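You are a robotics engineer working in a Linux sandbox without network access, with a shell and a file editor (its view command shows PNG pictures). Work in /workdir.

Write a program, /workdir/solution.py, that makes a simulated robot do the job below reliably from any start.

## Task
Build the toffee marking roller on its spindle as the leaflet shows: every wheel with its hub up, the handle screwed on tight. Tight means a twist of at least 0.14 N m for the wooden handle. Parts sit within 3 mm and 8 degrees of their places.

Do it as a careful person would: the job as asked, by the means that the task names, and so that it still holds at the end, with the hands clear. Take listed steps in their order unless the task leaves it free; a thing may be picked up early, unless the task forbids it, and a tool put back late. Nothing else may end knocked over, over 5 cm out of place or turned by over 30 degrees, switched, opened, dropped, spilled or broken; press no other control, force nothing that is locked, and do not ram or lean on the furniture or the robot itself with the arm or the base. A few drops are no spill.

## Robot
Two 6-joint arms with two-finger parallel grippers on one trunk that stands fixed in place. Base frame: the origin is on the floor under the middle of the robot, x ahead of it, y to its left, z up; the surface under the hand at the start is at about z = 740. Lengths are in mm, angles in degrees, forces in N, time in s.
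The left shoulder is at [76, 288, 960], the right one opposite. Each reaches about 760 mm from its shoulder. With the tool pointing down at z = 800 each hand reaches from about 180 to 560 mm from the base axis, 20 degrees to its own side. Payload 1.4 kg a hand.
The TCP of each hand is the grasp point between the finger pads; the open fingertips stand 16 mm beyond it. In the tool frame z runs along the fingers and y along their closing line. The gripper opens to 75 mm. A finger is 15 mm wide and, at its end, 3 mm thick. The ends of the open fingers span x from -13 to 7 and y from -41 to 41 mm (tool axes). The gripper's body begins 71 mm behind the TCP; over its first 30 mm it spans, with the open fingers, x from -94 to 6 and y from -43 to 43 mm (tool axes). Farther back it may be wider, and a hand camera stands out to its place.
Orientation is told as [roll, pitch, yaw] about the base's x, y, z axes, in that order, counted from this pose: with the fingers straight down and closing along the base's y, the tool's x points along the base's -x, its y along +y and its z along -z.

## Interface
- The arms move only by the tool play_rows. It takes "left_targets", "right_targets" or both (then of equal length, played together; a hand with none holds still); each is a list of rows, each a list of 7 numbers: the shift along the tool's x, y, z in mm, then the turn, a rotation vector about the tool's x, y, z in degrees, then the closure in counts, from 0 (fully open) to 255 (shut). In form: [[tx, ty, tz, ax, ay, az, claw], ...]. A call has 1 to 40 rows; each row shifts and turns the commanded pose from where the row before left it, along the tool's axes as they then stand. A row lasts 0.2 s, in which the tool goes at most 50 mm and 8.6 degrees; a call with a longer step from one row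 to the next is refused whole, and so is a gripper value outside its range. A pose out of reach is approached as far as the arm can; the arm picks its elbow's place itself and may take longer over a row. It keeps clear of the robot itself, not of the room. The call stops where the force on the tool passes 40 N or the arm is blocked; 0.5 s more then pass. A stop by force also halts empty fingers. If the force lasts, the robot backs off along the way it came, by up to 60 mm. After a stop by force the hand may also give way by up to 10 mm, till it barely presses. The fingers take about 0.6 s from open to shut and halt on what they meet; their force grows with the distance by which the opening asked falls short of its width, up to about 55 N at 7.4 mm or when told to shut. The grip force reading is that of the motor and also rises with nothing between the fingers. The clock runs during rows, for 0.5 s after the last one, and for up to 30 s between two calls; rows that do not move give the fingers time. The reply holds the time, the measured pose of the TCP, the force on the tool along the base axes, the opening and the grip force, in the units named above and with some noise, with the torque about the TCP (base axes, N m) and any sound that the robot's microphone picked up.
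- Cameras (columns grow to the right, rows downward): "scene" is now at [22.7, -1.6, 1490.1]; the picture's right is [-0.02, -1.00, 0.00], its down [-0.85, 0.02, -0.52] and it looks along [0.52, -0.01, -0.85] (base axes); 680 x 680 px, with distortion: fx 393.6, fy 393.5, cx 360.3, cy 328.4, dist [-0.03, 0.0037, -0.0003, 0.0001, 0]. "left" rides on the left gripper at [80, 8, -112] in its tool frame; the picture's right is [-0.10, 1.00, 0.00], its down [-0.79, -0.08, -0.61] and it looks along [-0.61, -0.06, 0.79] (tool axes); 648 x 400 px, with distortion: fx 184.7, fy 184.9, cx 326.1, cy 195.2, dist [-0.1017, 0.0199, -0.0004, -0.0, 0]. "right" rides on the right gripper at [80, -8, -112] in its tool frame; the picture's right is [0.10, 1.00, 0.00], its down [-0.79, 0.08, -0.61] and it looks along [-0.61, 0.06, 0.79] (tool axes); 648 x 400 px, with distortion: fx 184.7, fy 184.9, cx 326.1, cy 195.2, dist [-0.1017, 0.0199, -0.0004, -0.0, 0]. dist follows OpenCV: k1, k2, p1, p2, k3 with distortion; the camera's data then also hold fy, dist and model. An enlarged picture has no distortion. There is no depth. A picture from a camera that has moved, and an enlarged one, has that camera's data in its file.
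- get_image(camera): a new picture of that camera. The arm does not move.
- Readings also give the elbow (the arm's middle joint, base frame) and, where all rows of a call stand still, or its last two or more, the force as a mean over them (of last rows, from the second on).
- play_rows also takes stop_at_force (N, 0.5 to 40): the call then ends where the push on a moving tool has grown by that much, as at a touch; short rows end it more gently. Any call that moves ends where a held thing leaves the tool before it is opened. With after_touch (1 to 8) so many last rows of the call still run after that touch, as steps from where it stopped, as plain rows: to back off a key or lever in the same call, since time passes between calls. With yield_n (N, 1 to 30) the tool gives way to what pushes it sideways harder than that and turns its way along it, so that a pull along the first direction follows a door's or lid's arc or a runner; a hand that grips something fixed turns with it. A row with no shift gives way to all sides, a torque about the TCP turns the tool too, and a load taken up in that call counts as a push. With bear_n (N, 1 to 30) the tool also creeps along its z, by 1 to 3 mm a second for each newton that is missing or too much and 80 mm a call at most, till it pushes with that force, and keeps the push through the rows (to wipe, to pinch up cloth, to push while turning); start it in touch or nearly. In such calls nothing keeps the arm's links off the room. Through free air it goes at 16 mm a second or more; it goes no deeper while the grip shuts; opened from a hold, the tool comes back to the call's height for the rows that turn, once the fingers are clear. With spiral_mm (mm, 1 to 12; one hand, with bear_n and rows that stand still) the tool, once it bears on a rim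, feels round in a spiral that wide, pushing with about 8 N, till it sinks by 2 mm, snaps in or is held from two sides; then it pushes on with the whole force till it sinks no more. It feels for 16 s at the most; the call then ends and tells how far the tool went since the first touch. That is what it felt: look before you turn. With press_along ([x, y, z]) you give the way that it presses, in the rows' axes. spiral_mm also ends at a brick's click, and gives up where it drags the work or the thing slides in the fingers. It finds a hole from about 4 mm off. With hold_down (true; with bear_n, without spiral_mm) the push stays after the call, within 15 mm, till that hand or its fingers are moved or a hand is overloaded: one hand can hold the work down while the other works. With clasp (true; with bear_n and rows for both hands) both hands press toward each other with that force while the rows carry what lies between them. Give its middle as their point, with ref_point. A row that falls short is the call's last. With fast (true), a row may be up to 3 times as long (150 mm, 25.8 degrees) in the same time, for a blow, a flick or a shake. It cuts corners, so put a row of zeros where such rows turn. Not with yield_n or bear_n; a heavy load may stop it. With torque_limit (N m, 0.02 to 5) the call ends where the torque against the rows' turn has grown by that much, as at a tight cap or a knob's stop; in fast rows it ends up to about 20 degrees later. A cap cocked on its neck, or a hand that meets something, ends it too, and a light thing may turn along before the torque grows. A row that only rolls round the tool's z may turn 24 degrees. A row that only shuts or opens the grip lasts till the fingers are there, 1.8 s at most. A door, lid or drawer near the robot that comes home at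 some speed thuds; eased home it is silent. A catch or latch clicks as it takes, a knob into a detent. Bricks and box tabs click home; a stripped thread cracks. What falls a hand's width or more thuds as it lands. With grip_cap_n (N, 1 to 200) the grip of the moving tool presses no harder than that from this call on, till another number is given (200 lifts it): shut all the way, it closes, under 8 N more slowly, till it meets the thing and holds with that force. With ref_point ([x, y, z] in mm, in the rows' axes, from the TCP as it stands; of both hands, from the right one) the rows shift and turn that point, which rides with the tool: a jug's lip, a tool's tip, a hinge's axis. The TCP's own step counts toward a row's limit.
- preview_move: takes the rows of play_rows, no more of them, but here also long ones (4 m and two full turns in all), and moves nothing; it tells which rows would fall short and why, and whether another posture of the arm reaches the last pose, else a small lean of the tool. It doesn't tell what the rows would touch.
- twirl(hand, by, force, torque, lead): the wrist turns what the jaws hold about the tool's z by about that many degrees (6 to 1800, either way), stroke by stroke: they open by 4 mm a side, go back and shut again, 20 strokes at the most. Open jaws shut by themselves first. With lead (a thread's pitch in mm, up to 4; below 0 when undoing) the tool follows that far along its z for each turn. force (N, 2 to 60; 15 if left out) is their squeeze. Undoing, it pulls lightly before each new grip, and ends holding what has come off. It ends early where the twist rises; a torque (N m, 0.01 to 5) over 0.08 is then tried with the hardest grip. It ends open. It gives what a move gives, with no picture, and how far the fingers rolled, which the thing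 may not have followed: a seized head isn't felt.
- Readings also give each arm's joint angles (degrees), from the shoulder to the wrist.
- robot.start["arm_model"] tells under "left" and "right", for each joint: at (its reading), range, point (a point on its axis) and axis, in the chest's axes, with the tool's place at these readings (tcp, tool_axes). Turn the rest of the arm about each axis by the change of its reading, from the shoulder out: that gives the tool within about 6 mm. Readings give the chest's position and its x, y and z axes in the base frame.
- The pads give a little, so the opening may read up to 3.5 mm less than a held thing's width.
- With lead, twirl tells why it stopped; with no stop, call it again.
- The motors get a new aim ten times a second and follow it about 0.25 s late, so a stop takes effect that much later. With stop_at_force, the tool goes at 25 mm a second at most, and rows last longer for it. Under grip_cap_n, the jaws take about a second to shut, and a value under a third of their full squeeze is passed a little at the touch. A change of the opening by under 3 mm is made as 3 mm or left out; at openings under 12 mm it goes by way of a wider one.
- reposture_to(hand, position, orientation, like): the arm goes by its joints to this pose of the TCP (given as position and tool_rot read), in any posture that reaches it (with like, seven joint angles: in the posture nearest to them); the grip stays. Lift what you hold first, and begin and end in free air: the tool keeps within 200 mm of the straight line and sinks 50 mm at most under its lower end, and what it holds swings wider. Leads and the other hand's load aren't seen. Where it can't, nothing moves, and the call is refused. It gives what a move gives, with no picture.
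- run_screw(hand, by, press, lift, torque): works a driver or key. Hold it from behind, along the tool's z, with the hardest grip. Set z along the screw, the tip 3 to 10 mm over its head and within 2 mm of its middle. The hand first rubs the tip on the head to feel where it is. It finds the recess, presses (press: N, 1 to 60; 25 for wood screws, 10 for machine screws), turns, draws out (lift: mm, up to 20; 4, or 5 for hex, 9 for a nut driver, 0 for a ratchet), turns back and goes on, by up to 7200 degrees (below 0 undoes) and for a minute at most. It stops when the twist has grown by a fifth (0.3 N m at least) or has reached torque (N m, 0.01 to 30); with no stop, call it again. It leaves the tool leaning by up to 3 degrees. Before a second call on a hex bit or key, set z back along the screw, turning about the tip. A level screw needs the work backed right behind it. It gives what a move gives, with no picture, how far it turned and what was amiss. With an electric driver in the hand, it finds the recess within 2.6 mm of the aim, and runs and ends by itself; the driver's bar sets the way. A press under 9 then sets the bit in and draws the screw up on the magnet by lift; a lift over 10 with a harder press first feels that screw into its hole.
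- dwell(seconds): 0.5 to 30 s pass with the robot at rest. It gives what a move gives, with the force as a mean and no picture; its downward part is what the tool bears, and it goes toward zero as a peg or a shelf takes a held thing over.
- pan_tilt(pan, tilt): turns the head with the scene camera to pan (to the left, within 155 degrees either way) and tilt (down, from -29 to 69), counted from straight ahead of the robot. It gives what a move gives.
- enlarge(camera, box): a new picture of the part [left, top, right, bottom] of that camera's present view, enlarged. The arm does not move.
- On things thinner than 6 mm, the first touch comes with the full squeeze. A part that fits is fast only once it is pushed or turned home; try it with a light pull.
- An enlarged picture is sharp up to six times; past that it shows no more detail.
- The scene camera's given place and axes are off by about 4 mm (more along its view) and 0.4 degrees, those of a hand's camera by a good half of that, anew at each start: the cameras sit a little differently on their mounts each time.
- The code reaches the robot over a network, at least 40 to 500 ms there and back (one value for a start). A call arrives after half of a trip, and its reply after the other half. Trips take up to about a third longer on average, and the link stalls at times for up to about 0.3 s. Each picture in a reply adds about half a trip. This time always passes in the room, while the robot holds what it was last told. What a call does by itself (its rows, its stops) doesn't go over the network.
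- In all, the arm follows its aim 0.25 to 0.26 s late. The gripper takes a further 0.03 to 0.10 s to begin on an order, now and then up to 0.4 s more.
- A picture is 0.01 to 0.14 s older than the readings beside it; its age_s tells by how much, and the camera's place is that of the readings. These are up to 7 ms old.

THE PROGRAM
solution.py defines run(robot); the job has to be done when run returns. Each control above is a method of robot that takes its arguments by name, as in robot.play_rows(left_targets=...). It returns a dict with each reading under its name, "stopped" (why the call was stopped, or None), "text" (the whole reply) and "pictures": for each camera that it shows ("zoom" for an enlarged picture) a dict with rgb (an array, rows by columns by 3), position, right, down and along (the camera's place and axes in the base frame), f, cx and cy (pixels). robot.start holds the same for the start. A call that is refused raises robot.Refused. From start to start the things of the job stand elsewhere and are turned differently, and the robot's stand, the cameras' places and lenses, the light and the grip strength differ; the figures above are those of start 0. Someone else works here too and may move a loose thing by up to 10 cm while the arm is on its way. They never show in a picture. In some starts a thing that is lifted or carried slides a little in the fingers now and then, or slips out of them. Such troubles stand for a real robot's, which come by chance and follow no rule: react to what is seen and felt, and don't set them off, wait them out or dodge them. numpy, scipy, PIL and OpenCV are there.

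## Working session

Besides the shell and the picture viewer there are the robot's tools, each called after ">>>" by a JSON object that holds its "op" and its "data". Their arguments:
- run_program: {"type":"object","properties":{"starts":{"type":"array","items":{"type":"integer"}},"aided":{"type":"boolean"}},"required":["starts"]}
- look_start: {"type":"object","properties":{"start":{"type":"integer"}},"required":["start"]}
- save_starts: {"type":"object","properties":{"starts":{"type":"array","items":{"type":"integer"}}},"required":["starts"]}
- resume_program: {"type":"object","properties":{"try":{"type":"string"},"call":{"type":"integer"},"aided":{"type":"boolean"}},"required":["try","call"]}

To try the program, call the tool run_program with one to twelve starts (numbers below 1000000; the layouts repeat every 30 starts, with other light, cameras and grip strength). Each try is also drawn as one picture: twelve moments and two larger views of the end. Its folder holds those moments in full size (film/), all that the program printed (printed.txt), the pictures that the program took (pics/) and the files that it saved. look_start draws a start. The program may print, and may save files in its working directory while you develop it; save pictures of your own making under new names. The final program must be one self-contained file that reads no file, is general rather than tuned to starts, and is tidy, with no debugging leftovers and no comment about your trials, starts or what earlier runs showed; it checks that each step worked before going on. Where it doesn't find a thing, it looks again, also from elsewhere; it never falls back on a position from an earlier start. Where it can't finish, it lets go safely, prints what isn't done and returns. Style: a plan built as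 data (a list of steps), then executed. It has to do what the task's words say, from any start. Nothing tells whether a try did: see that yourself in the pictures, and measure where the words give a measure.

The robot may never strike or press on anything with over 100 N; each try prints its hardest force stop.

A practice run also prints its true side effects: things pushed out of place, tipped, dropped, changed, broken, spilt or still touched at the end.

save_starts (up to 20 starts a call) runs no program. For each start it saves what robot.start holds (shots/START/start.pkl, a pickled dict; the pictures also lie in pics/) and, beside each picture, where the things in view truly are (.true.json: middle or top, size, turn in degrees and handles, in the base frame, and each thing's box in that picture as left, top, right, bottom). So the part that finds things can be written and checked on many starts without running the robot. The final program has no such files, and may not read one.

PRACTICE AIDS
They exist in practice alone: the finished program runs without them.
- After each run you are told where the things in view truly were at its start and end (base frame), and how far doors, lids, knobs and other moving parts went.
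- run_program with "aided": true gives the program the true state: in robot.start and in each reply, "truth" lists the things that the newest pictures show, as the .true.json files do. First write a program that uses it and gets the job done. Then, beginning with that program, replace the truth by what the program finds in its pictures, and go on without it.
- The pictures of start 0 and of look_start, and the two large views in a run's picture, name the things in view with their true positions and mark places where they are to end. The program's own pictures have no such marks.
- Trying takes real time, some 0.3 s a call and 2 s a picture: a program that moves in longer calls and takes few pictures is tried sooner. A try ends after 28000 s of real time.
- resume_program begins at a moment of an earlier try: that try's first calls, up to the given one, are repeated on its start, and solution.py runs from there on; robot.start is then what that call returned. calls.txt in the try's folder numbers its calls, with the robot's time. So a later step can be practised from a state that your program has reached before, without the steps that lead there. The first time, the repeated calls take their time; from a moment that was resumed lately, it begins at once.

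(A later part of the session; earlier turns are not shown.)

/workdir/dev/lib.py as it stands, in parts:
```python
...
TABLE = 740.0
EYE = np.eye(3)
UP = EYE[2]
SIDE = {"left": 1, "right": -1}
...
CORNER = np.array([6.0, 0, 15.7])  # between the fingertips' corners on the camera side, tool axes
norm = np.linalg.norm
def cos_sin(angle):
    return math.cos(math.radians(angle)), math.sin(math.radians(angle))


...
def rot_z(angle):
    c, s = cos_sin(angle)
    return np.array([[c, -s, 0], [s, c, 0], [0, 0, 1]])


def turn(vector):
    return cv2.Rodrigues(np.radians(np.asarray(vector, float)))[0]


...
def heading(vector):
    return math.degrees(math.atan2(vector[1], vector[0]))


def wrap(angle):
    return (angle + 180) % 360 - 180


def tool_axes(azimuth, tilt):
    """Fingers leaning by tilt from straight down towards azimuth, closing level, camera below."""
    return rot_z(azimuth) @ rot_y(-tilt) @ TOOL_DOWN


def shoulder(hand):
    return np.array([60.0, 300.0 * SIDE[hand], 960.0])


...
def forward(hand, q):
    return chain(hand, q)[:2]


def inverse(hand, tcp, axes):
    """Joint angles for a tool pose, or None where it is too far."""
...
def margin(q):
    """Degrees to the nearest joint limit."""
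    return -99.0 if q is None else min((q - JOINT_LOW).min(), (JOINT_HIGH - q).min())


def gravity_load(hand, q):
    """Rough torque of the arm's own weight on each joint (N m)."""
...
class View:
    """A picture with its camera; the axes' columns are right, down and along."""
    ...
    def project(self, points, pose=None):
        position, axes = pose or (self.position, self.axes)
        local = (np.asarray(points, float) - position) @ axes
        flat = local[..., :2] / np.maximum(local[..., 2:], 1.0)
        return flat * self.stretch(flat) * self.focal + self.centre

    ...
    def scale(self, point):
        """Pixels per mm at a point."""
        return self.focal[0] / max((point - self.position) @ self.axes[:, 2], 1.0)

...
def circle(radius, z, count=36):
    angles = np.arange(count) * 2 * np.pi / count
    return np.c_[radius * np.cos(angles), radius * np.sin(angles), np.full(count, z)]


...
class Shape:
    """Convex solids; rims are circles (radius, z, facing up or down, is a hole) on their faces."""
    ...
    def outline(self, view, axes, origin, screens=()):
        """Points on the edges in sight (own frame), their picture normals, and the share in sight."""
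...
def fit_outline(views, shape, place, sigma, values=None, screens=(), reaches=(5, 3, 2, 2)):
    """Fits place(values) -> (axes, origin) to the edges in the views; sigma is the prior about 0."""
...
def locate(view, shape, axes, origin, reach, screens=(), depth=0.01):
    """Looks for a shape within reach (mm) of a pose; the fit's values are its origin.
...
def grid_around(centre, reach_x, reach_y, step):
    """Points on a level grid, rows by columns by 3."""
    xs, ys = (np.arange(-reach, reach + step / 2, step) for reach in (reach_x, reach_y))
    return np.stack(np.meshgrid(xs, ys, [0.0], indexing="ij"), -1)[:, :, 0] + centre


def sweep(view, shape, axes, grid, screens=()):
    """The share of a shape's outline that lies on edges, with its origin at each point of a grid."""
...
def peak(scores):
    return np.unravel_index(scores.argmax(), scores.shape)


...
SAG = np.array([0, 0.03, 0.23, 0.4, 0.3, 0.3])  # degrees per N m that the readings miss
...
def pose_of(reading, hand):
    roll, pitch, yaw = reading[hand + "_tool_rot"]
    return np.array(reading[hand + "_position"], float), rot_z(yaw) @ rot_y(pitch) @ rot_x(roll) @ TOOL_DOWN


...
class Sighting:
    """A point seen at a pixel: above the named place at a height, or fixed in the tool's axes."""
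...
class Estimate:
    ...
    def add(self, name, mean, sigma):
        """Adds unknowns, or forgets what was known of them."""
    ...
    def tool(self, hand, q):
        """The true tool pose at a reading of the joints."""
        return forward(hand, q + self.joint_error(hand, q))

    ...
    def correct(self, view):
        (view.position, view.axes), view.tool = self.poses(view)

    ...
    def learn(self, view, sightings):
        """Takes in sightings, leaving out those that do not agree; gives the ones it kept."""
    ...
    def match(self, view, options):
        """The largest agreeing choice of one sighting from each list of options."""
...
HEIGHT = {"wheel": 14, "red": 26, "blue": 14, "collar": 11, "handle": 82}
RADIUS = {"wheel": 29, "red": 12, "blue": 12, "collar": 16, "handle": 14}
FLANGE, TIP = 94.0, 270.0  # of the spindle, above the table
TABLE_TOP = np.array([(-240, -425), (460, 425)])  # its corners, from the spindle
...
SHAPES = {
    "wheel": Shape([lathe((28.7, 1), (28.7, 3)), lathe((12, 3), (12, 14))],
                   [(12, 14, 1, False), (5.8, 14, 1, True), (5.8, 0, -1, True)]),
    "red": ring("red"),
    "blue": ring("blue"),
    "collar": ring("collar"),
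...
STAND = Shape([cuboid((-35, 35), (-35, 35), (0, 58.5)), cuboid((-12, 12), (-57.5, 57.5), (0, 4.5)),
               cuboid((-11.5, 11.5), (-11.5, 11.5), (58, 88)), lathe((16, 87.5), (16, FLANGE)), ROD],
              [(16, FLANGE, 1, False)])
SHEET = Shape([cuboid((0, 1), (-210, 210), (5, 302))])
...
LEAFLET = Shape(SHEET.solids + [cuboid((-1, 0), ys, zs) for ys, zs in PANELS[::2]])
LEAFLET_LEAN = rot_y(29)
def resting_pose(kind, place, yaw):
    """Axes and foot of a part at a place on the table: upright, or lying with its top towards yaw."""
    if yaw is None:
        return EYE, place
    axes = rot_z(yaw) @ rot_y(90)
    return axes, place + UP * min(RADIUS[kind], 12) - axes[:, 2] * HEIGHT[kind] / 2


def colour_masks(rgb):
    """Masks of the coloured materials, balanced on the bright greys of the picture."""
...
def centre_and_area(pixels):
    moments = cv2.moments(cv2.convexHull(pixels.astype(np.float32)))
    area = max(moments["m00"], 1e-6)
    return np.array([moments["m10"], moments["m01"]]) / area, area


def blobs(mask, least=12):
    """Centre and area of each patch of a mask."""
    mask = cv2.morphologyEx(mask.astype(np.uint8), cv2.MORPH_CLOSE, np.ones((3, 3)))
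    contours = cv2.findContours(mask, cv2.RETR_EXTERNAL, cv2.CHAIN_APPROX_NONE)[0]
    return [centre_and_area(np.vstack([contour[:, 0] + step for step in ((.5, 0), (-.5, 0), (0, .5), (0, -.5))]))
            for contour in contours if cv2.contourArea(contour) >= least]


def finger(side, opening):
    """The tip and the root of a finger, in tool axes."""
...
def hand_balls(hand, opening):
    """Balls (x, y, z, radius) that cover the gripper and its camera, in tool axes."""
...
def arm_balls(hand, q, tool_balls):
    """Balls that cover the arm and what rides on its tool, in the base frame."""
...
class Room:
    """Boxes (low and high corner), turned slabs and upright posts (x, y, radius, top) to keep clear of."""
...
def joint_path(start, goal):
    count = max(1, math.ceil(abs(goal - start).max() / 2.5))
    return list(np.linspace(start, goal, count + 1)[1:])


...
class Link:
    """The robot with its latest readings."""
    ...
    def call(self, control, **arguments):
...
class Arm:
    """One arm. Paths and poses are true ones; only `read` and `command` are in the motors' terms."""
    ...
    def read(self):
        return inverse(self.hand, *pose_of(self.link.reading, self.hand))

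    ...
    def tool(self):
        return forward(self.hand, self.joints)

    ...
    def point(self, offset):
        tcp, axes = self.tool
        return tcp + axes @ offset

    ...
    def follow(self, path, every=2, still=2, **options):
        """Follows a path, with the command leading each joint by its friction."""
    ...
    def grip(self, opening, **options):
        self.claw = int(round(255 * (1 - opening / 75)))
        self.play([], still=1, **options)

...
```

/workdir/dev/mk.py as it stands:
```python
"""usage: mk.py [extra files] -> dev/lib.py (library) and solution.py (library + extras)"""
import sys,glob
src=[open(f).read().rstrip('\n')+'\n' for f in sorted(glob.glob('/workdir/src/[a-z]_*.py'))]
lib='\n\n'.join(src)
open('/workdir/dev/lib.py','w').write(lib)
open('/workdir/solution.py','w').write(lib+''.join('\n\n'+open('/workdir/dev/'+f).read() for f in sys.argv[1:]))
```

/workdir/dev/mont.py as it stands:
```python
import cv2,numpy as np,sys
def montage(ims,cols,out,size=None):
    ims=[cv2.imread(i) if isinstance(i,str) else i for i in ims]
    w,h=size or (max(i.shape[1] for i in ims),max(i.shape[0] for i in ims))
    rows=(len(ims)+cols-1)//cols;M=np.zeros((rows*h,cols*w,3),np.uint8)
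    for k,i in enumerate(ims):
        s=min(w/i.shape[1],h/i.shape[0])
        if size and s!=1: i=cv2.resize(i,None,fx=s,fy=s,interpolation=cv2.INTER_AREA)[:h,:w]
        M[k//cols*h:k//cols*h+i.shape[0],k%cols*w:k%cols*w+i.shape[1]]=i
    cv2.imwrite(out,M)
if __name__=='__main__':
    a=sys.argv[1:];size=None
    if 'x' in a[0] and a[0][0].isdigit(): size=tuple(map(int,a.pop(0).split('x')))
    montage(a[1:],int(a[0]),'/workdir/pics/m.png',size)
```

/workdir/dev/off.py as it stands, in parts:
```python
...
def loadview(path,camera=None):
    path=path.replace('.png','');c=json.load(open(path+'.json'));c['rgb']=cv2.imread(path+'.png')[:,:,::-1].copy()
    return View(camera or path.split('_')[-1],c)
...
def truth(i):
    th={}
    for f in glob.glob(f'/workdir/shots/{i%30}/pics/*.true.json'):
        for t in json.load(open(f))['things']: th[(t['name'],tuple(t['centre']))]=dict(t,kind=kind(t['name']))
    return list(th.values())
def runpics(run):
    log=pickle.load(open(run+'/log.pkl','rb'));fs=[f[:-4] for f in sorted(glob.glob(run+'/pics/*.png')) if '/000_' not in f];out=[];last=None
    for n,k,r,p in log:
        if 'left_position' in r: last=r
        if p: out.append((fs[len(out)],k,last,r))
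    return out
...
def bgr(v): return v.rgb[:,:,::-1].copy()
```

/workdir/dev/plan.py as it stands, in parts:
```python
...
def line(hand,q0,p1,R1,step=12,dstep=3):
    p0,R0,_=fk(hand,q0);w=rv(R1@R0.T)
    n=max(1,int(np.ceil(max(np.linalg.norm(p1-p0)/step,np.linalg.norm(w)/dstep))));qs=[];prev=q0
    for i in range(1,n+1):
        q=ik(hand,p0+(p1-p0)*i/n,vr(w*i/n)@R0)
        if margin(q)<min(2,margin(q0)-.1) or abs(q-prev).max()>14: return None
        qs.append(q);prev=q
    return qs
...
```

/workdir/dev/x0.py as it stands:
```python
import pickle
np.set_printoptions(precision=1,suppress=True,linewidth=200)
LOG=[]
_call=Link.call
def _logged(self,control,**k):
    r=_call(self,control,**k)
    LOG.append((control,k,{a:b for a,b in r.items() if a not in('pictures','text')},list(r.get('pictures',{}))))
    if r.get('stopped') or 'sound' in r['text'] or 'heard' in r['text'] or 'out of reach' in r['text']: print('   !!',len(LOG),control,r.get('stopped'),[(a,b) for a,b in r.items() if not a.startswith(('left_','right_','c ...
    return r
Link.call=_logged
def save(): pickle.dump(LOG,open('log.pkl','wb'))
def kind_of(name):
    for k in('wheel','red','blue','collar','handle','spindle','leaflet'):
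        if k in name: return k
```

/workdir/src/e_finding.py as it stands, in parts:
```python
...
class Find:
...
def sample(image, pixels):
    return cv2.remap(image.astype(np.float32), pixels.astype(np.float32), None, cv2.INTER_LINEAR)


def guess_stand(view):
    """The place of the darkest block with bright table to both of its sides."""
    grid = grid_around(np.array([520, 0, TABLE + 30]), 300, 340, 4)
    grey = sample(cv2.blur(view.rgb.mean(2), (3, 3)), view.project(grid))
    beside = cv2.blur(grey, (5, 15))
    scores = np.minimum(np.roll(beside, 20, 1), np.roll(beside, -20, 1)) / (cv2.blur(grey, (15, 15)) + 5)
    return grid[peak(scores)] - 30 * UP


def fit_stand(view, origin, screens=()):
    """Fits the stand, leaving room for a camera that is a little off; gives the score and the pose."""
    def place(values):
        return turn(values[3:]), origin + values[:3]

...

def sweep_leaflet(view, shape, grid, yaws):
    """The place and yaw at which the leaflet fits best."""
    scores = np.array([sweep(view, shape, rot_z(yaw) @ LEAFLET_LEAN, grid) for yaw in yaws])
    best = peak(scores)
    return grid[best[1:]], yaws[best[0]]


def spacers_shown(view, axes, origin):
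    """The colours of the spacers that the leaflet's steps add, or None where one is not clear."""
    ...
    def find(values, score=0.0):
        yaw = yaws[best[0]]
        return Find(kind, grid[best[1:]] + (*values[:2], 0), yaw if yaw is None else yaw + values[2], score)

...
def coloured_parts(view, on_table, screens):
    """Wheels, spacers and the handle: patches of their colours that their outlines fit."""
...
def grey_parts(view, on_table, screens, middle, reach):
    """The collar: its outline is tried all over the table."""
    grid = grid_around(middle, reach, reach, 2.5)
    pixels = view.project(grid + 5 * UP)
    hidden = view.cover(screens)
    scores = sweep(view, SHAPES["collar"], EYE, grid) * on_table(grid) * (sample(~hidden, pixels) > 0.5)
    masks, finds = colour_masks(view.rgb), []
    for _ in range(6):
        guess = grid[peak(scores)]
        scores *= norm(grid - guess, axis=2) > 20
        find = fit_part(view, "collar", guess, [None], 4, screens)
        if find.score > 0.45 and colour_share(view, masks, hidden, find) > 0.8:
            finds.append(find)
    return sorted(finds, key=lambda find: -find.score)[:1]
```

```bash
cd /workdir; python3 - <<'E'
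s=open('src/e_finding.py').read()
s=s.replace('''def guess_stand(view):
    """The place of the darkest block with bright table to both of its sides."""
    grid = grid_around(np.array([520, 0, TABLE + 30]), 300, 340, 4)
    grey = sample(cv2.blur(view.rgb.mean(2), (3, 3)), view.project(grid))
    beside = cv2.blur(grey, (5, 15))
    scores = np.minimum(np.roll(beside, 20, 1), np.roll(beside, -20, 1)) / (cv2.blur(grey, (15, 15)) + 5)
    return grid[peak(scores)] - 30 * UP


def fit_stand(view, origin, screens=()):
    """Fits the stand, leaving room for a camera that is a little off; gives the score and the pose."""
    def place(values):
''','''def best_places(grid, scores, count, apart):
    for _ in range(count):
        place = grid[peak(scores)]
        scores = scores * (norm(grid - place, axis=2) > apart)
        yield place


def guess_stand(view):
    """Places of dark blocks with bright table to both of their sides, the likeliest first."""
    grid = grid_around(np.array([520, 0, TABLE]), 300, 340, 4)
    grey = sample(cv2.blur(view.rgb.mean(2), (3, 3)), view.project(grid + 16 * UP))
    beside = cv2.blur(grey, (5, 15))
    scores = np.minimum(beside[:, :-40], beside[:, 40:]) / (cv2.blur(grey, (15, 15))[:, 20:-20] + 5)
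    return best_places(grid[:, 20:-20], scores, 3, 60)


def fit_stand(view, grid, screens=()):
    """Fits the stand near a grid's points, allowing for a camera that is a little off: score and pose."""
    origin = grid[peak(sweep(view, STAND, EYE, grid, screens))]

    def place(values):
''')
s=s.replace('''    for _ in range(6):
        guess = grid[peak(scores)]
        scores *= norm(grid - guess, axis=2) > 20
''','''    for guess in best_places(grid, scores, 6, 20):
''')
s=s.replace('''def sweep_leaflet(''','''def side_grid(view, origin, reach_across, reach_up, step):
    """Points on an upright grid that faces the view."""
    return origin + grid_around(0, reach_across, reach_up, step) @ side_axes(view, origin).T


def side_axes(view, point):
    """Columns: level across the line of sight to a point, up, and level along that line."""
    return rot_z(heading(point - view.position))[:, [1, 2, 0]]


def fit_from_side(view, shape, axes, origin, reach_across, reach_up, screens):
    """Fits an upright thing; the values are its shifts across and up, and its lean to the side."""
    frame, grid = side_axes(view, origin), side_grid(view, origin, reach_across, reach_up, 1.5 / view.scale(origin))
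    scores = sweep(view, shape, axes, grid, screens) - 0.004 * norm(grid - origin, axis=2)
    shift = (grid[peak(scores)] - origin) @ frame

    def place(values):
        return turn(-values[2] * frame[:, 2]) @ axes, origin + frame[:, :2] @ values[:2]

    return fit_outline([view], shape, place, (reach_across, reach_up + 0.3, 3), (*shift[:2], 0), screens)


def sweep_leaflet(''')
open('src/e_finding.py','w').write(s)
E
cat > src/g_bench.py <<'E'
# ---------------------------------------------------------------------------------------------
# What is known of the bench, and how it is kept up to date
# ---------------------------------------------------------------------------------------------

STOCK = {"wheel": 5, "red": 2, "blue": 2, "collar": 1, "handle": 1}
FURNITURE = np.array([  # keep-out boxes around the table, from the foot of the stand
    ((-325, 455, -800), (900, 2000, 1800)), ((-390, 490, -800), (0, 560, 1800)),
    ((60, -2000, -800), (900, -470, 190)), ((470, -2000, -800), (3000, 2000, 1800)),
    ((-35, -35, 0), (35, 35, 59)), ((-13, -58, 0), (13, 58, 8))])


@dataclass(eq=False)
class Part:
    """A loose part; the estimate keeps its place under its name. Yaw is None where it stands upright."""
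    name: str
    kind: str
    yaw: object

    @property
    def middle(self):
        axes, foot = resting_pose(self.kind, np.zeros(3), self.yaw)
        return foot + axes[:, 2] * HEIGHT[self.kind] / 2


def corners(centre, half):
    return centre + np.array(list(itertools.product((-1, 1), repeat=3))) * half


class Bench:
    def __init__(self, link, estimate):
        self.link, self.estimate = link, estimate
        self.lenses = {camera: View(camera, picture) for camera, picture in link.reading["pictures"].items()}
        self.parts, self.stack, self.leaflet, self.serial = [], [], None, itertools.count()

    @property
    def stand(self):
        return self.estimate.place("spindle")

    @property
    def tip(self):
        return self.estimate.place("spindle", TIP)

    @property
    def seat(self):
        """Height above the table at which the next part comes to rest."""
        return FLANGE + sum(HEIGHT[kind] for kind in self.stack)

    def place(self, part):
        return self.estimate.place(part.name)

    def pose(self, part):
        return resting_pose(part.kind, self.place(part), part.yaw)

    def on_table(self, points, border=0):
        offset = points[..., :2] - self.stand[:2]
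        return ((offset > TABLE_TOP[0] + border) & (offset < TABLE_TOP[1] - border)).all(-1)

    def missing(self):
        """The kinds of which fewer are known than the job needs."""
        known = [part.kind for part in self.parts] + self.stack
        return [kind for kind, count in STOCK.items() if known.count(kind) < count]

    def stack_screens(self, grow):
        seats = np.cumsum([FLANGE] + [HEIGHT[kind] for kind in self.stack])
        return [screen for kind, seat in zip(self.stack, seats)
                for screen in SHAPES[kind].screens(EYE, self.stand + seat * UP, grow)]

    def fixed_screens(self, grow=3.0):
        return STAND.screens(EYE, self.stand, grow) + self.stack_screens(grow) + SHEET.screens(*self.leaflet, grow)

    def part_screens(self, skip=None):
        return [screen for part in self.parts if part is not skip
                for screen in SHAPES[part.kind].screens(*self.pose(part), 2.0)]

    def room(self, skip=None, table=True, spindle=True):
        """What an arm has to keep clear of."""
        stand, (axes, origin) = self.stand, self.leaflet
        boxes = [*FURNITURE + stand] + table * [np.c_[TABLE_TOP, (-60, 0)] + stand]
        slabs = [(origin + axes @ (50, 0, 150), axes, (55, 215, 158))]
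        posts = [(*stand[:2], 17, TABLE + FLANGE)]
        if spindle:
            posts += [(*stand[:2], 6, TABLE + TIP), (*stand[:2], 30 if self.stack else 6, TABLE + self.seat)]
        for part in self.parts:
            radius, height, place = RADIUS[part.kind], HEIGHT[part.kind], self.place(part)
            if part is not skip and part.yaw is None:
                posts.append((*place[:2], radius, TABLE + height))
            elif part is not skip:
                slabs.append((place + part.middle, self.pose(part)[0], (radius, radius, height / 2)))
        return Room(boxes, posts, slabs)

    def picture(self, camera):
        picture = self.link.call("get_image", camera=camera)["pictures"][camera]
        self.lenses[camera] = View(camera, picture)
        return self.estimate.view(camera, picture)

    def zoom(self, camera, points):
        """An enlarged picture that holds some points."""
        lens = self.lenses[camera]
        if camera in SIDE:
            lens.joints = inverse(camera, *pose_of(self.link.reading, camera))
        self.estimate.correct(lens)
        pixels = lens.project(points)
        low = pixels.min(0).clip(0, lens.size - 30)
        high = pixels.max(0).clip(low + 29, lens.size - 1) + 1
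        reply = self.link.call("enlarge", camera=camera, box=[int(value) for value in (*low, *high)])
        return self.estimate.view(camera, reply["pictures"]["zoom"])

    def learn_stand(self, view, axes, origin):
        return self.estimate.learn(view, [
            Sighting("spindle", height * UP, view.project(origin + height * axes[:, 2]),
                     blur * view.scale(origin + height * UP)) for height, blur in ((30, 0.4), (TIP, 0.8))])

    def find_stand(self):
        for guess in guess_stand(self.picture("scene")):
            view = self.zoom("scene", corners(guess + 140 * UP, (60, 80, 145)))
            score, (axes, origin) = fit_stand(view, grid_around(guess, 36, 30, 1.2))
            if score > 0.5:
                self.estimate.add("spindle", origin[:2], (30, 30))
                self.learn_stand(view, axes, origin)
                return True
        return False

    def read_leaflet(self):
        """Finds the leaflet behind the stand and gives the colours of its spacers, or None."""
        grid = grid_around(self.stand + (220, 0, 0), 90, 300, 6)
        origin, yaw = sweep_leaflet(self.picture("scene"), SHEET, grid, np.arange(-18, 19, 3))
        view = self.zoom("scene", corners(origin + (70, 0, 130), (110, 240, 140)))
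        origin, yaw = sweep_leaflet(view, LEAFLET, grid_around(origin, 50, 16, 2), yaw + np.arange(-4, 5))
        self.leaflet = rot_z(yaw) @ LEAFLET_LEAN, origin
        return spacers_shown(view, *self.leaflet)

    def sighting(self, view, part, place, blur=0.3):
        return Sighting(part.name, part.middle, view.project(place + part.middle), 0.3 + blur * view.scale(place))

    def note(self, view, find):
        """The known part that a find is, or else a new one."""
        for part in self.parts:
            if part.kind == find.kind and norm(self.place(part) - find.place) < 7:
                part.yaw = find.yaw
                return part
        part = Part(f"{find.kind} {next(self.serial)}", find.kind, find.yaw)
        self.estimate.add(part.name, find.place[:2], (30, 30))
        self.estimate.learn(view, [self.sighting(view, part, find.place)])
        self.parts.append(part)
        return part

    def scan(self, camera, middle, reach, screens=()):
        """Looks at a square of the table; gives the parts seen, and forgets those that are plainly gone."""
        view = self.zoom(camera, corners(middle, (reach, reach, 0)))
        screens = [*screens, *self.fixed_screens()]
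        finds = coloured_parts(view, self.on_table, screens)
        screens += [screen for find in finds for screen in SHAPES[find.kind].screens(*find.pose, 2)]
        if "collar" not in self.stack:
            finds += grey_parts(view, self.on_table, screens, middle, reach + 20)
        seen = [self.note(view, find) for find in finds]
        for kind, count in STOCK.items():
            unseen = [part for part in self.parts if part.kind == kind and part not in seen]
            unseen.sort(key=lambda part: -SHAPES[kind].outline(view, *self.pose(part), screens)[2])
            excess = sum(part.kind == kind for part in self.parts) + self.stack.count(kind) - count
            self.parts = [part for part in self.parts if part not in unseen[:max(excess, 0)]]
        return seen

    def take_bearings(self, view):
        """Learns from all the coloured parts that a hand's wide picture shows; gives their number."""
        masks = colour_masks(view.rgb)
        patches, options = {kind: blobs(masks[kind]) for kind in ("wheel", "red", "blue")}, []
        for part in self.parts:
            axes, foot = self.pose(part)
            if part.kind in patches and (foot - view.position) @ view.axes[:, 2] > 0.4 * norm(foot - view.position):
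                centre, area = centre_and_area(view.project(SHAPES[part.kind].points @ axes.T + foot))
                bias = view.project(self.place(part) + part.middle) - centre
                options.append([Sighting(part.name, part.middle, spot + bias, 0.5) for spot, size in patches[part.kind]
                                if 0.8 < size / area < 1.35 and norm(spot - centre) < 50])
        return len(self.estimate.learn(view, self.estimate.match(view, options)))
E
cat > src/h_choosing.py <<'E'
# ---------------------------------------------------------------------------------------------
# Choosing how to take a part and how to bring it to the spindle
# ---------------------------------------------------------------------------------------------

HOVER = 40.0  # above a part or the spindle's tip, where a move through the room ends
LOWERING_TILT = 64.0  # keeps the gripper's body off the rod deep down
STROKE = 90.0


@dataclass
class Hold:
    """How a part sits in the fingers: its axes and its foot, in tool axes."""
    kind: str
    axes: np.ndarray
    foot: np.ndarray

    @property
    def tilt(self):
        """The tool's tilt at which the part is upright."""
        return heading(-self.axes[[2, 0], 2])

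    @property
    def balls(self):
        radius, height, up = RADIUS[self.kind], HEIGHT[self.kind], self.axes[:, 2]
        if self.kind == "wheel":
            return np.c_[self.foot + circle(24, 4, 10) @ self.axes.T, np.full(10, 6)]
        return np.array([[*self.foot + up * z, radius] for z in np.arange(min(radius, height / 2), height - 4, 14)])

    def part_pose(self, tool):
        return tool[1] @ self.axes, tool[0] + tool[1] @ self.foot

    def upright(self, foot, azimuth):
        """The tool pose that holds the part upright with its foot at a point."""
        axes = tool_axes(azimuth, self.tilt)
        axes = turn(np.degrees(np.cross(axes @ self.axes[:, 2], UP))) @ axes
        return foot - axes @ self.foot, axes


def grasp_pose(kind, place, yaw, azimuth, tilt):
    """The tool pose that takes a resting part, with the fingertips just above the table or the wheel's disc."""
    axes = tool_axes(azimuth, tilt)
    if yaw is not None:
        return place + rot_z(yaw) @ (HEIGHT[kind] / 12, 0, 18.5), axes
    ahead = min(CORNER[0], tilt / 7)
    height = (5.5 if kind == "wheel" else 2) + (CORNER[0] - ahead) * cos_sin(tilt)[1]
    return place + height * UP - axes @ (ahead, 0, CORNER[2]), axes


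def hold_at(kind, part_pose, tool):
    return Hold(kind, tool[1].T @ part_pose[0], (part_pose[1] - tool[0]) @ tool[1])


def jaw_gap(kind):
    return 50 if kind == "collar" else 44


def raised(pose, height):
    return pose[0] + height * UP, pose[1]


def swung(pose, centre, angle):
    """A pose turned about the upright line through a point."""
    return centre + rot_z(angle) @ (pose[0] - centre), rot_z(angle) @ pose[1]


def backed_off(pose):
    return pose[0] + rot_z(heading(pose[1][:, 2])) @ (-70, 0, 20), pose[1]


def lowering(start, depth):
    """Tool poses that take a part down the rod from a pose at its tip; it pivots in the fingers on a long way."""
    if depth < 65:
        return [raised(start, -depth)]
    axes = tool_axes(heading(start[1][:, 2]), max(LOWERING_TILT, heading(-start[1][2, [2, 0]])))
    level = start[0] + (start[1] - axes) @ CORNER, axes
    return [raised(start, -40), raised(level, -60), raised(level, -depth)]


def clearance(hand, room, tool_balls):
    return lambda q: room.gaps(arm_balls(hand, q, tool_balls)).min()


def ease(hand, poses, gap, least_gap):
    """How comfortable some poses are for an arm, or None where one of them will not do."""
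    margins, gaps = [], []
    for pose in poses:
        q = inverse(hand, *pose)
        margins.append(margin(q))
        if margins[-1] < 6:
            return None
        gaps.append(gap(q))
        if gaps[-1] < least_gap:
            return None
    return min(*margins, 18) + 0.7 * min(*gaps, 30)


def azimuths(hand, point, reach=90):
    """Headings of the tool around that of the arm, with what each costs."""
    natural = heading(point - shoulder(hand))
    return [(natural + offset, 0.06 * abs(offset)) for offset in range(-reach, reach + 1, 10)]


@dataclass
class Grasp:
    hand: str
    part: Part
    azimuth: float
    tilt: float
    merit: float


class Chooser:
    """Weighs the ways to do the next step on the bench as it is now known."""

    def __init__(self, bench):
        self.bench, self.mounts = bench, {}

    @property
    def depth(self):
        """How far below the spindle's tip the next part is let go."""
        return TIP - self.bench.seat - 8

    def mountings(self, hand, hold):
        """Merit and azimuth of each way to put a held part on the spindle, the best first."""
        tip, ways = self.bench.tip, []
        gap = clearance(hand, self.bench.room(spindle=False), hand_balls(hand, 50))
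        for azimuth, cost in azimuths(hand, tip, 70):
            start = hold.upright(tip, azimuth + (STROKE / 2 if hold.kind == "handle" else 0))
            poses = [raised(start, HOVER), start]
            if hold.kind == "handle":
                poses += [swung(raised(start, -12), tip, -STROKE * share) for share in (0, 0.25, 0.5, 0.75, 1)]
                poses.append(backed_off(poses[-3]))
            else:
                poses += lowering(start, self.depth)
                poses.append(backed_off(poses[-1]))
            if (merit := ease(hand, poses, gap, 12)) is not None:
                ways.append((merit - cost, heading(start[1][:, 2])))
        return sorted(ways, reverse=True)

    def mounting_merit(self, hand, hold):
        key = hand, hold.kind, round(hold.tilt)
        if key not in self.mounts:
            self.mounts[key] = self.mountings(hand, hold)
        return self.mounts[key][0][0] if self.mounts[key] else None

    def grasps(self, part, place, yaw, tilts, to_mount):
        """Ways to take a part if it were at a place, the best first."""
        ways, room = [], self.bench.room(skip=part, table=False)
        for hand in SIDE:
            gap = clearance(hand, room, hand_balls(hand, jaw_gap(part.kind)))
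            headings = azimuths(hand, place) if yaw is None else [(yaw, 0), (yaw + 180, 0)]
            for tilt, (azimuth, cost) in itertools.product(tilts if yaw is None else [0], headings):
                pose = grasp_pose(part.kind, place, yaw, azimuth, tilt)
                hold = hold_at(part.kind, resting_pose(part.kind, place, yaw), pose)
                later = self.mounting_merit(hand, hold) if to_mount else 0
                if later is not None and (merit := ease(hand, [pose, raised(pose, HOVER + 15)], gap, 10)) is not None:
                    ways.append(Grasp(hand, part, azimuth, tilt, merit + later - cost - 0.5 * abs(tilt - tilts[0])))
        return sorted(ways, key=lambda way: -way.merit)

    def direct(self, part, place, yaw):
        return self.grasps(part, place, yaw, (45, 49, 40), True)

    def setting_down(self, hand, part, hold, yaw, tilt, for_mounting):
        """A tool pose that sets a held part down on a free spot, if wished one from which it can be mounted."""
        bench, ways = self.bench, []
        spots = grid_around(bench.stand + (-30, 0, 0), 200, 320, 40).reshape(-1, 3)
        room, gap = bench.room(part, False), clearance(hand, bench.room(part, False), hand_balls(hand, 50))
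        spots = spots[bench.on_table(spots, 45) & (room.gaps(np.c_[spots + 5 * UP, np.full(len(spots), 45)]) > 15)]
        upright = hold.upright(np.zeros(3), 0)
        for spot in sorted(spots, key=lambda spot: norm(spot[:2] - (380, 0)))[:60]:
            for azimuth, cost in azimuths(hand, spot, 100)[::2]:
                new_yaw = yaw if yaw is None else azimuth + yaw
                pose = grasp_pose(part.kind, spot, new_yaw, azimuth, tilt)
                merit = ease(hand, [pose, raised(pose, HOVER + 15)], gap, 18)
                if merit is None:
                    continue
                onward = self.direct(part, spot, new_yaw) if for_mounting else [Grasp(hand, part, 0, 0, 0)]
                if onward:
                    ways.append((merit - cost + onward[0].merit, spot, new_yaw, azimuth))
                    if yaw is None:
                        break
            if len(ways) >= 8:
                break
        return max(ways, key=lambda way: way[0])[1:] if ways else None
E
cd dev; python3 mk.py; cat > p1.py <<'E'
from off import *
import time,sys
class L: pass
def bench_for(i):
    r=start(i);l=L();l.reading=r;e=Estimate(r);b=Bench(l,e);T=truth(i)
    S=[t['centre'][:2] for t in T if t['kind']=='spindle'] or [[530,-50]];e.add('spindle',S[0],[1,1])
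    b.leaflet=rot_z(0)@LEAFLET_LEAN,b.stand+(215,160,0)
    for j,t in enumerate(T):
        if t['kind'] in HEIGHT:
            p=Part(f"{t['kind']} {j}",t['kind'],t['yaw']+180 if t['kind']=='handle' else None);e.add(p.name,t['centre'][:2],[1,1]);b.parts.append(p)
    return b
ORDER='wheel red wheel blue wheel blue wheel red wheel collar handle'.split()
if __name__=='__main__':
  for i in map(int,sys.argv[1:]) if sys.argv[1:] else range(30):
    b=bench_for(i);out=[];t=time.time()
    for k in ORDER:
        c=Chooser(b);P=[p for p in b.parts if p.kind==k]
        if not P: out.append('none');b.stack.append(k);continue
        W=sorted([w for p in P for w in c.direct(p,b.place(p),p.yaw)],key=lambda w:-w.merit)
        if W: w=W[0];out.append(f'{w.hand[0]}{w.tilt}:{w.merit:.0f}');b.parts.remove(w.part)
        else:
            W=sorted([w for p in P for w in c.grasps(p,b.place(p),p.yaw,(30,45,15,0),False)],key=lambda w:-w.merit)
            if not W: out.append(f'IMPOSSIBLE {k} {b.place(P[0])}');b.parts.remove(P[0])
            else:
                w=W[0];p=w.part;hold=hold_at(k,b.pose(p),grasp_pose(k,b.place(p),p.yaw,w.azimuth,w.tilt))
                s=c.setting_down(w.hand,p,hold,None if p.yaw is None else p.yaw-w.azimuth,w.tilt,True)
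                out.append(f'[F {k[0]} {w.hand[0]}{w.tilt}:{w.merit:.0f} {b.place(p)[:2].astype(int)}->{s and s[0][:2].astype(int)}]');b.parts.remove(p)
        b.stack.append(k)
    print(i,b.stand[:2].astype(int),*out,f'{time.time()-t:.0f}s',flush=True)
E
nproc; seq 0 29 | xargs -P 8 -n 1 python3 p1.py | sort -n
```

```text
2
0 [530 -50] r45:71 r45:77 r45:78 r45:77 r45:76 l49:74 l49:76 r45:76 l49:76 r45:78 r0:56 4s
1 [530 -50] r45:71 r45:77 r45:77 r45:78 r45:78 r45:76 r45:76 r45:74 l49:75 r45:78 IMPOSSIBLE handle [607. -78. 740.] 5s
2 [530 -50] r45:71 r45:78 r45:78 r45:78 l49:75 r49:70 l49:74 l49:75 r45:71 r45:76 IMPOSSIBLE handle [ 516. -176.  740.] 4s
3 [480   0] l45:71 r45:77 r45:78 r45:78 l45:78 r45:77 l45:78 l49:76 l45:75 r49:59 [F h r0:24 [ 347 -118]->[330   0]] 7s
4 [530 -50] r45:71 r45:77 r45:78 r45:77 l49:76 l49:76 l49:75 r45:76 r40:73 r45:77 r0:46 5s
5 [430   0] l45:71 r45:78 r45:78 l45:78 r45:76 r45:75 l45:76 r45:74 r45:75 l45:70 l0:47 8s
6 [530 -50] r45:71 r45:77 r45:78 r45:78 r45:78 l49:75 l49:76 r45:73 l49:76 r45:76 r0:56 4s
7 [530 -50] r45:71 r45:78 r45:78 r45:78 r45:77 r45:77 l49:76 IMPOSSIBLE red [608. -81. 740.] l49:74 r45:78 r0:51 4s
8 [480  50] r45:71 r45:78 l45:78 l45:78 l45:78 IMPOSSIBLE blue [556.  47. 740.] l45:78 l45:78 r45:78 l45:78 r0:56 7s
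9 [380   0] l45:70 l45:71 l45:78 r45:77 r45:77 IMPOSSIBLE blue [205.   2. 740.] l45:76 r45:70 r45:76 l45:78 IMPOSSIBLE handle [ 559. -262.  740.] 8s
10 [480   0] r45:71 r45:75 l45:78 r45:77 l45:78 r45:77 r45:78 r45:64 l45:77 r40:72 r0:56 7s
11 [430   0] l45:71 r45:78 l45:78 l45:78 r45:78 r45:75 l45:78 l45:77 r45:76 r49:63 IMPOSSIBLE handle [238. 138. 740.] 8s
12 [530 -50] r45:71 r45:75 r45:78 r45:77 l49:76 none l49:76 r45:69 l49:76 r40:75 IMPOSSIBLE handle [ 511. -173.  740.] 3s
13 [480  50] r45:71 r45:78 l45:78 r45:77 l45:78 r45:76 l45:78 l45:78 l40:72 l45:78 IMPOSSIBLE handle [ 576. -147.  740.] 6s
14 [380   0] r45:70 r45:74 l45:78 r45:77 l45:77 r45:76 r45:77 l49:69 l45:76 r45:78 IMPOSSIBLE handle [488. -26. 740.] 9s
15 [480   0] l45:71 r45:64 l45:78 r45:78 l45:78 r45:77 l45:78 r45:65 l45:78 r45:78 IMPOSSIBLE handle [347.   8. 740.] 7s
16 [580   0] [F w r30:39 [ 573 -129]->None] l49:66 [F w l30:39 [539 222]->None] r49:67 [F w l30:39 [423 178]->None] l49:67 [F w l30:39 [443 284]->None] l49:58 [F w l30:33 [479  -2]->None] l49:67 [F h r0:24 [ 421 -278]->[390   0]] 16s
17 [530 -50] r45:71 r45:77 r45:78 r45:78 l49:76 r45:63 l49:76 r45:77 l49:76 r49:61 r0:34 4s
18 [ 580 -100] r45:71 IMPOSSIBLE red [753.  38. 740.] r45:78 r45:78 r45:78 r45:78 r45:78 IMPOSSIBLE red [664. -24. 740.] [F w l30:37 [565 249]->[430 -60]] r45:66 IMPOSSIBLE handle [ 678. -230.  740.] 3s
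19 [430  50] r45:71 l45:77 l45:78 r40:64 l45:78 l45:63 l45:78 l45:76 l49:67 r45:66 r0:56 8s
20 [480   0] l45:71 r45:76 r45:78 l45:78 l45:78 r45:78 l45:78 r45:68 r45:76 l45:78 [F h r0:24 [ 389 -357]->[330   0]] 7s
21 [430   0] r45:71 l49:76 r45:77 r45:78 l45:78 l45:70 l45:77 r45:72 l45:76 l45:78 [F h r0:10 [ 454 -134]->[280   0]] 7s
22 [380   0] r45:70 l45:65 l45:78 l45:77 l45:77 l45:77 r45:78 [F r l30:25 [ 356 -106]->[510   0]] l45:76 l45:68 IMPOSSIBLE handle [ 309. -111.  740.] 9s
23 [530 -50] r45:71 r45:74 l49:76 r45:78 l49:76 r49:59 l49:76 r49:71 l49:74 r45:78 r0:56 4s
24 [430  50] l45:71 r45:74 l45:78 r45:76 l45:78 r45:73 l45:78 r45:78 r49:70 l45:78 IMPOSSIBLE handle [597. -74. 740.] 7s
25 [530 -50] r45:71 r45:76 r45:78 r45:78 r45:78 r45:78 l49:76 r45:75 l49:76 r45:62 [F h r0:24 [ 414 -263]->[380 -10]] 4s
26 [480   0] r45:71 r45:78 l45:78 l45:78 l45:78 IMPOSSIBLE blue [576.   4. 740.] l45:78 r45:77 r45:72 l45:78 r0:56 4s
27 [480  50] r45:71 l45:78 l45:78 l45:78 l45:78 r45:78 l45:77 l45:77 l45:74 r45:77 IMPOSSIBLE handle [361.  37. 740.] 4s
28 [530 -50] r45:71 r45:77 r45:78 r45:77 l49:76 none l49:76 r45:75 l49:76 r45:78 r0:56 3s
29 [530 -50] r45:71 r45:78 r45:78 r45:76 r45:77 IMPOSSIBLE blue [601. -95. 740.] l49:76 r45:78 l49:69 r45:78 [F h r0:24 [ 428 -405]->[380 -10]] 3s
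```

```bash
cd /workdir/dev; cat > p2.py <<'E'
from p1 import *
b=bench_for(16)
for h in SIDE:
  for tilt in(45,49,52,55):
    for hv in(40,25,5):
        hold=hold_at('wheel',(EYE,np.zeros(3)),grasp_pose('wheel',np.zeros(3),None,0,tilt))
        best=max(((margin(q:=inverse(h,*hold.upright(b.tip+hv*UP,az))),az,q) for az,_ in azimuths(h,b.tip)),key=lambda r:r[0])
        if h=='right' and hv!=5: print(h,tilt,hv,round(best[0],1),round(best[1]),best[2])
for i,k,xy in((1,'handle',(607,-78)),(2,'handle',(516,-176)),(7,'red',(608,-81)),(8,'blue',(556,47)),(9,'blue',(205,2)),(9,'handle',(559,-262)),(11,'handle',(238,138)),(12,'handle',(511,-173)),(13,'handle',(576,-147)),(14,'handle',(488,-26)),(15,'handle',(347,8)),(18,'red',(753,38)),(18,'red',(664,-24)),(18,'handle',(678,-230)),(22,'handle',(309,-111)),(24,'handle',(597,-74)),(26,'blue',(576,4)),(27,'handle',(361,37)),(29,'blue',(601,-95))):
    b=bench_for(i);p=min(b.parts,key=lambda p:norm(b.place(p)[:2]-xy));o=[]
    for full in(0,1):
        if full: b.stack=ORDER[:10] if k=='handle' else ORDER[:3];b.parts=[p]
        room=b.room(p,False);R=[]
        for h in SIDE:
            tb=hand_balls(h,44)
            for az in([a for a,_ in azimuths(h,b.place(p),140)] if p.yaw is None else(p.yaw,p.yaw+180)):
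                for tilt in(-45,-30,-15,0,15,30,40,45,49):
                    pose=grasp_pose(k,b.place(p),p.yaw,az,tilt);qs=[inverse(h,*pose),inverse(h,*raised(pose,45))]
                    if min(map(margin,qs))>6:
                        g=np.min([room.gaps(arm_balls(h,q,tb)) for q in qs],0);R.append((round(g.min()),h[0],round(wrap(az)),tilt,int(g.argmin()),round(min(map(margin,qs)))))
        o.append(sorted(R,reverse=True)[:2])
    print(i,k,xy,b.stand[:2],p.yaw and wrap(p.yaw),o)
print([(i,tuple(x)) for i,x in enumerate(hand_balls('right',44).astype(int).tolist())])
E
python3 p2.py
```

```text
right 45 40 -99.0 -60 None
right 45 25 -99.0 -60 None
right 49 40 -99.0 -60 None
right 49 25 20.3 30 [29.98 45.82 34.04 51.14 90.   -0.  ]
right 52 40 25.9 30 [29.98 41.82 39.63 46.55 90.   -0.  ]
right 52 25 33.3 30 [29.98 39.6  47.08 41.32 90.   -0.  ]
right 55 40 37.0 30 [29.98 36.59 50.75 37.66 90.   -0.  ]
right 55 25 42.6 30 [29.98 35.33 56.31 33.35 90.   -0.  ]
1 handle (607, -78) [530. -50.] 79.0 [[(-6, 'r', 79, 49, 30, 32), (-7, 'r', 79, 45, 30, 24)], [(-7, 'r', 79, 49, 25, 32), (-10, 'r', 79, 45, 25, 24)]]
2 handle (516, -176) [530. -50.] 80.0 [[(47, 'r', -100, -30, 26, 15), (46, 'r', -100, -45, 26, 17)], [(54, 'r', -100, -30, 15, 15), (52, 'r', -100, -45, 15, 17)]]
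7 red (608, -81) [530. -50.] None [[(2, 'r', 12, 30, 30, 36), (-1, 'r', 82, 49, 31, 28)], [(7, 'r', -98, -45, 16, 7), (4, 'r', -98, -30, 17, 7)]]
8 blue (556, 47) [480.  50.] None [[(-3, 'l', 83, -30, 30, 20), (-4, 'l', -97, 49, 20, 29)], [(1, 'r', -85, -45, 19, 6), (-1, 'l', 83, -45, 30, 23)]]
9 blue (205, 2) [380.   0.] None [[(15, 'l', 66, -45, 23, 10), (15, 'l', 56, -45, 19, 25)], [(29, 'l', 56, -45, 23, 25), (28, 'r', -56, -45, 43, 25)]]
9 handle (559, -262) [380.   0.] -12.0 [[(67, 'r', -12, 15, 30, 39), (58, 'r', -12, 30, 30, 68)], [(129, 'r', -12, 49, 34, 64), (129, 'r', -12, 45, 34, 68)]]
11 handle (238, 138) [430.   0.] -45.0 [[(25, 'l', -45, -15, 22, 36), (23, 'r', 135, 40, 6, 45)], [(39, 'r', -45, -30, 44, 20), (23, 'r', 135, 40, 33, 45)]]
12 handle (511, -173) [530. -50.] -94.0 [[(32, 'r', 86, 49, 16, 39), (32, 'r', 86, 45, 16, 40)], [(65, 'r', -94, -30, 26, 23), (63, 'r', -94, -45, 26, 28)]]
13 handle (576, -147) [480.  50.] 149.0 [[(71, 'r', -31, 15, 30, 21), (45, 'r', -31, 30, 6, 48)], [(79, 'r', -31, 15, 34, 21), (77, 'r', -31, 30, 6, 48)]]
14 handle (488, -26) [380.   0.] 130.0 [[(33, 'r', -50, 0, 6, 16), (25, 'r', -50, 15, 19, 21)], [(13, 'r', -50, 15, 40, 21), (9, 'r', -50, 0, 6, 16)]]
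15 handle (347, 8) [480.   0.] -170.0 [[(36, 'r', 10, 15, 22, 53), (36, 'l', 10, 15, 22, 50)], [(30, 'r', 10, 15, 22, 53), (30, 'l', 10, 15, 22, 50)]]
18 red (753, 38) [ 580. -100.] None [[], []]
18 red (664, -24) [ 580. -100.] None [[(10, 'l', -28, 49, 20, 23), (6, 'l', -18, 49, 19, 20)], [(14, 'l', -38, 49, 20, 20), (10, 'l', -28, 49, 20, 23)]]
18 handle (678, -230) [ 580. -100.] 156.0 [[(22, 'r', -24, 49, 6, 51), (22, 'r', -24, 45, 6, 44)], [(22, 'r', -24, 45, 6, 44), (22, 'r', -24, 40, 6, 32)]]
22 handle (309, -111) [380.   0.] -101.0 [[(11, 'l', -101, 0, 17, 14), (8, 'l', -101, 15, 28, 40)], [(61, 'r', 79, 49, 15, 24), (61, 'r', 79, 45, 15, 26)]]
24 handle (597, -74) [430.  50.] -35.0 [[(0, 'r', -35, 40, 6, 19), (-2, 'r', -35, 45, 6, 30)], [(0, 'r', -35, 40, 6, 19), (-2, 'r', -35, 45, 6, 30)]]
26 blue (576, 4) [480.   0.] None [[(12, 'r', 91, 49, 31, 19), (12, 'l', -90, 45, 20, 14)], [(14, 'l', 90, -45, 30, 7), (13, 'r', -89, -45, 19, 7)]]
27 handle (361, 37) [480.  50.] -163.0 [[(31, 'l', -163, -15, 16, 8), (31, 'l', -163, -30, 16, 12)], [(40, 'r', 17, 49, 6, 52), (40, 'r', 17, 30, 22, 69)]]
29 blue (601, -95) [530. -50.] None [[(7, 'r', -99, -30, 15, 7), (7, 'r', -99, -45, 15, 7)], [(7, 'r', -99, -30, 15, 7), (7, 'r', -99, -45, 15, 7)]]
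[(0, (-14, 0, -84, 22)), (1, (-44, 0, -84, 22)), (2, (-74, 0, -84, 22)), (3, (-44, 0, -110, 36)), (4, (-44, 0, -140, 36)), (5, (-82, 0, -108, 22)), (6, (89, -8, -123, 19)), (7, (0, -8, -122, 8)), (8, (15, -8, -122, 8)), (9, (30, -8, -122, 8)), (10, (45, -8, -122, 8)), (11, (60, -8, -122, 8)), (12, (-16, -40, -78, 22)), (13, (-44, -40, -78, 22)), (14, (-72, -40, -78, 22)), (15, (-1, -25, 9, 5)), (16, (-7, -28, -4, 8)), (17, (-6, -30, -20, 11)), (18, (-26, -29, -20, 10)), (19, (-6, -33, -42, 15)), (20, (-28, -34, -42, 16)), (21, (-52, -34, -44, 16)), (22, (-78, -34, -56, 16)), (23, (-16, 40, -78, 22)), (24, (-44, 40, -78, 22)), (25, (-72, 40, -78, 22)), (26, (-1, 25, 9, 5)), (27, (-7, 28, -4, 8)), (28, (-6, 30, -20, 11)), (29, (-26, 29, -20, 10)), (30, (-6, 33, -42, 15)), (31, (-28, 34, -42, 16)), (32, (-52, 34, -44, 16)), (33, (-78, 34, -56, 16))]
```

```bash
cd /workdir/dev; cat > y1.py <<'E'
def run(robot):
    try:
        link=Link(robot);est=Estimate(robot.start);b=Bench(link,est);A={h:Arm(h,link,est) for h in SIDE}
        for h,a in A.items():
            a.follow(joint_path(a.joints,inverse(h,np.array([280,SIDE[h]*240.,1230]),tool_axes(0,65))),3)
        link.call('pan_tilt',pan=0,tilt=55);b.picture('scene')
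        a=A['right'];a.grip(44)
        for P,R in(((330,-20,1150),tool_axes(40,90)),((300,-20,1130),tool_axes(75,70)@rot_z(-60)),((300,-20,1130),tool_axes(75,70)@rot_z(20)),((300,-20,1130),tool_axes(75,70)@rot_z(-110))):
            q=inverse('right',np.array(P,float),R);print(q,margin(q))
            if margin(q)<2: continue
            a.follow(joint_path(a.joints,q),3);b.zoom('scene',corners(a.point((-20,0,-60)),75))
    finally: save()
E
python3 mk.py x0.py y1.py
```

```text
(no output)
```

>>> {"op": "run_program", "data": {"starts": [0], "aided": true}}

```text
start 0: the program ran to its end; ended at 21 s after 13 calls; force stops 0; side effects: none; picture: runs/018_start0/film.png
truly, at the start (base frame, mm): brass marking wheel middle [404.0, 76.0, 747.0], turned -44.0 degrees; long red spacer middle [369.0, -265.0, 753.0], turned -95.0 degrees; brass marking wheel middle [341.0, 189.0, 747.0], turned 127.0 degrees; short blue spacer middle [625.0, -231.0, 747.0], turned -19.0 degrees; brass marking wheel middle [516.0, -238.0, 747.0], turned -44.0 degrees; short blue spacer middle [527.0, 52.0, 747.0], turned -118.0 degrees; brass marking wheel middle [565.0, 231.0, 747.0], turned 149.0 degrees; long red spacer middle [440.0, -137.0, 753.0], turned -33.0 degrees; brass marking wheel middle [624.0, 86.0, 747.0], turned 55.0 degrees; steel collar middle [699.0, -186.0, 745.0], turned -147.0 degrees; wooden handle middle [351.0, -159.0, 752.0], turned 133.0 degrees; roller spindle middle [530.0, -50.0, 881.0], turned -90.0 degrees
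truly, at the end (base frame, mm): brass marking wheel middle [404.0, 76.0, 747.0], turned -44.0 degrees; long red spacer middle [369.0, -265.0, 753.0], turned -95.0 degrees; brass marking wheel middle [341.0, 189.0, 747.0], turned 127.0 degrees; short blue spacer middle [625.0, -231.0, 747.0], turned -19.0 degrees; brass marking wheel middle [516.0, -238.0, 747.0], turned -44.0 degrees; short blue spacer middle [527.0, 52.0, 747.0], turned -118.0 degrees; brass marking wheel middle [565.0, 231.0, 747.0], turned 149.0 degrees; long red spacer middle [440.0, -137.0, 753.0], turned -33.0 degrees; brass marking wheel middle [624.0, 86.0, 747.0], turned 55.0 degrees; wooden handle middle [351.0, -159.0, 752.0], turned 133.0 degrees; roller spindle middle [530.0, -50.0, 881.0], turned -90.0 degrees
[ 50.5 -27.5 131.3 -13.8 100.5   0. ] 43.69312706275795
[ 41.6 -26.2 120.8  19.   58.8 -72.7] 45.28771003619511
[ 32.5 -16.8 110.1  22.9  50.6   2.6] 48.60749986472193
[  40.4  -29.9  130.5   13.2   57.8 -123.3] -5.2684665441040295
```

```bash
cd /workdir/dev; cat > s6.py <<'E'
from off import *
P=runpics('/workdir/runs/018_start0');ims=[]
for f,k,last,r in P[1:]:
    v=loadview(f,'scene');q=inverse('right',*pose_of(last,'right'));tcp,ax=forward('right',q+SAG*gravity_load('right',q));im=bgr(v)
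    im=cv2.convertScaleAbs(im,alpha=1.7)
    sh=Shape([finger(-1,44)[0],finger(1,44)[0]]);fit=locate(v,sh,ax,tcp,25);tcp=fit.values;print(fit.score)
    for B in hand_balls('right',44):
        c=tcp+ax@B[:3];cv2.circle(im,tuple(v.project(c).astype(int)),int(B[3]*v.scale(c)),(0,255,0),1)
    ims.append(im)
ims.append(cv2.imread(P[0][0]+'.png'))
montage(ims,2,'/workdir/pics/m.png')
E
python3 s6.py
```

```text
0.3472184796076215
0.3593076247653277
0.22855715507510801
```

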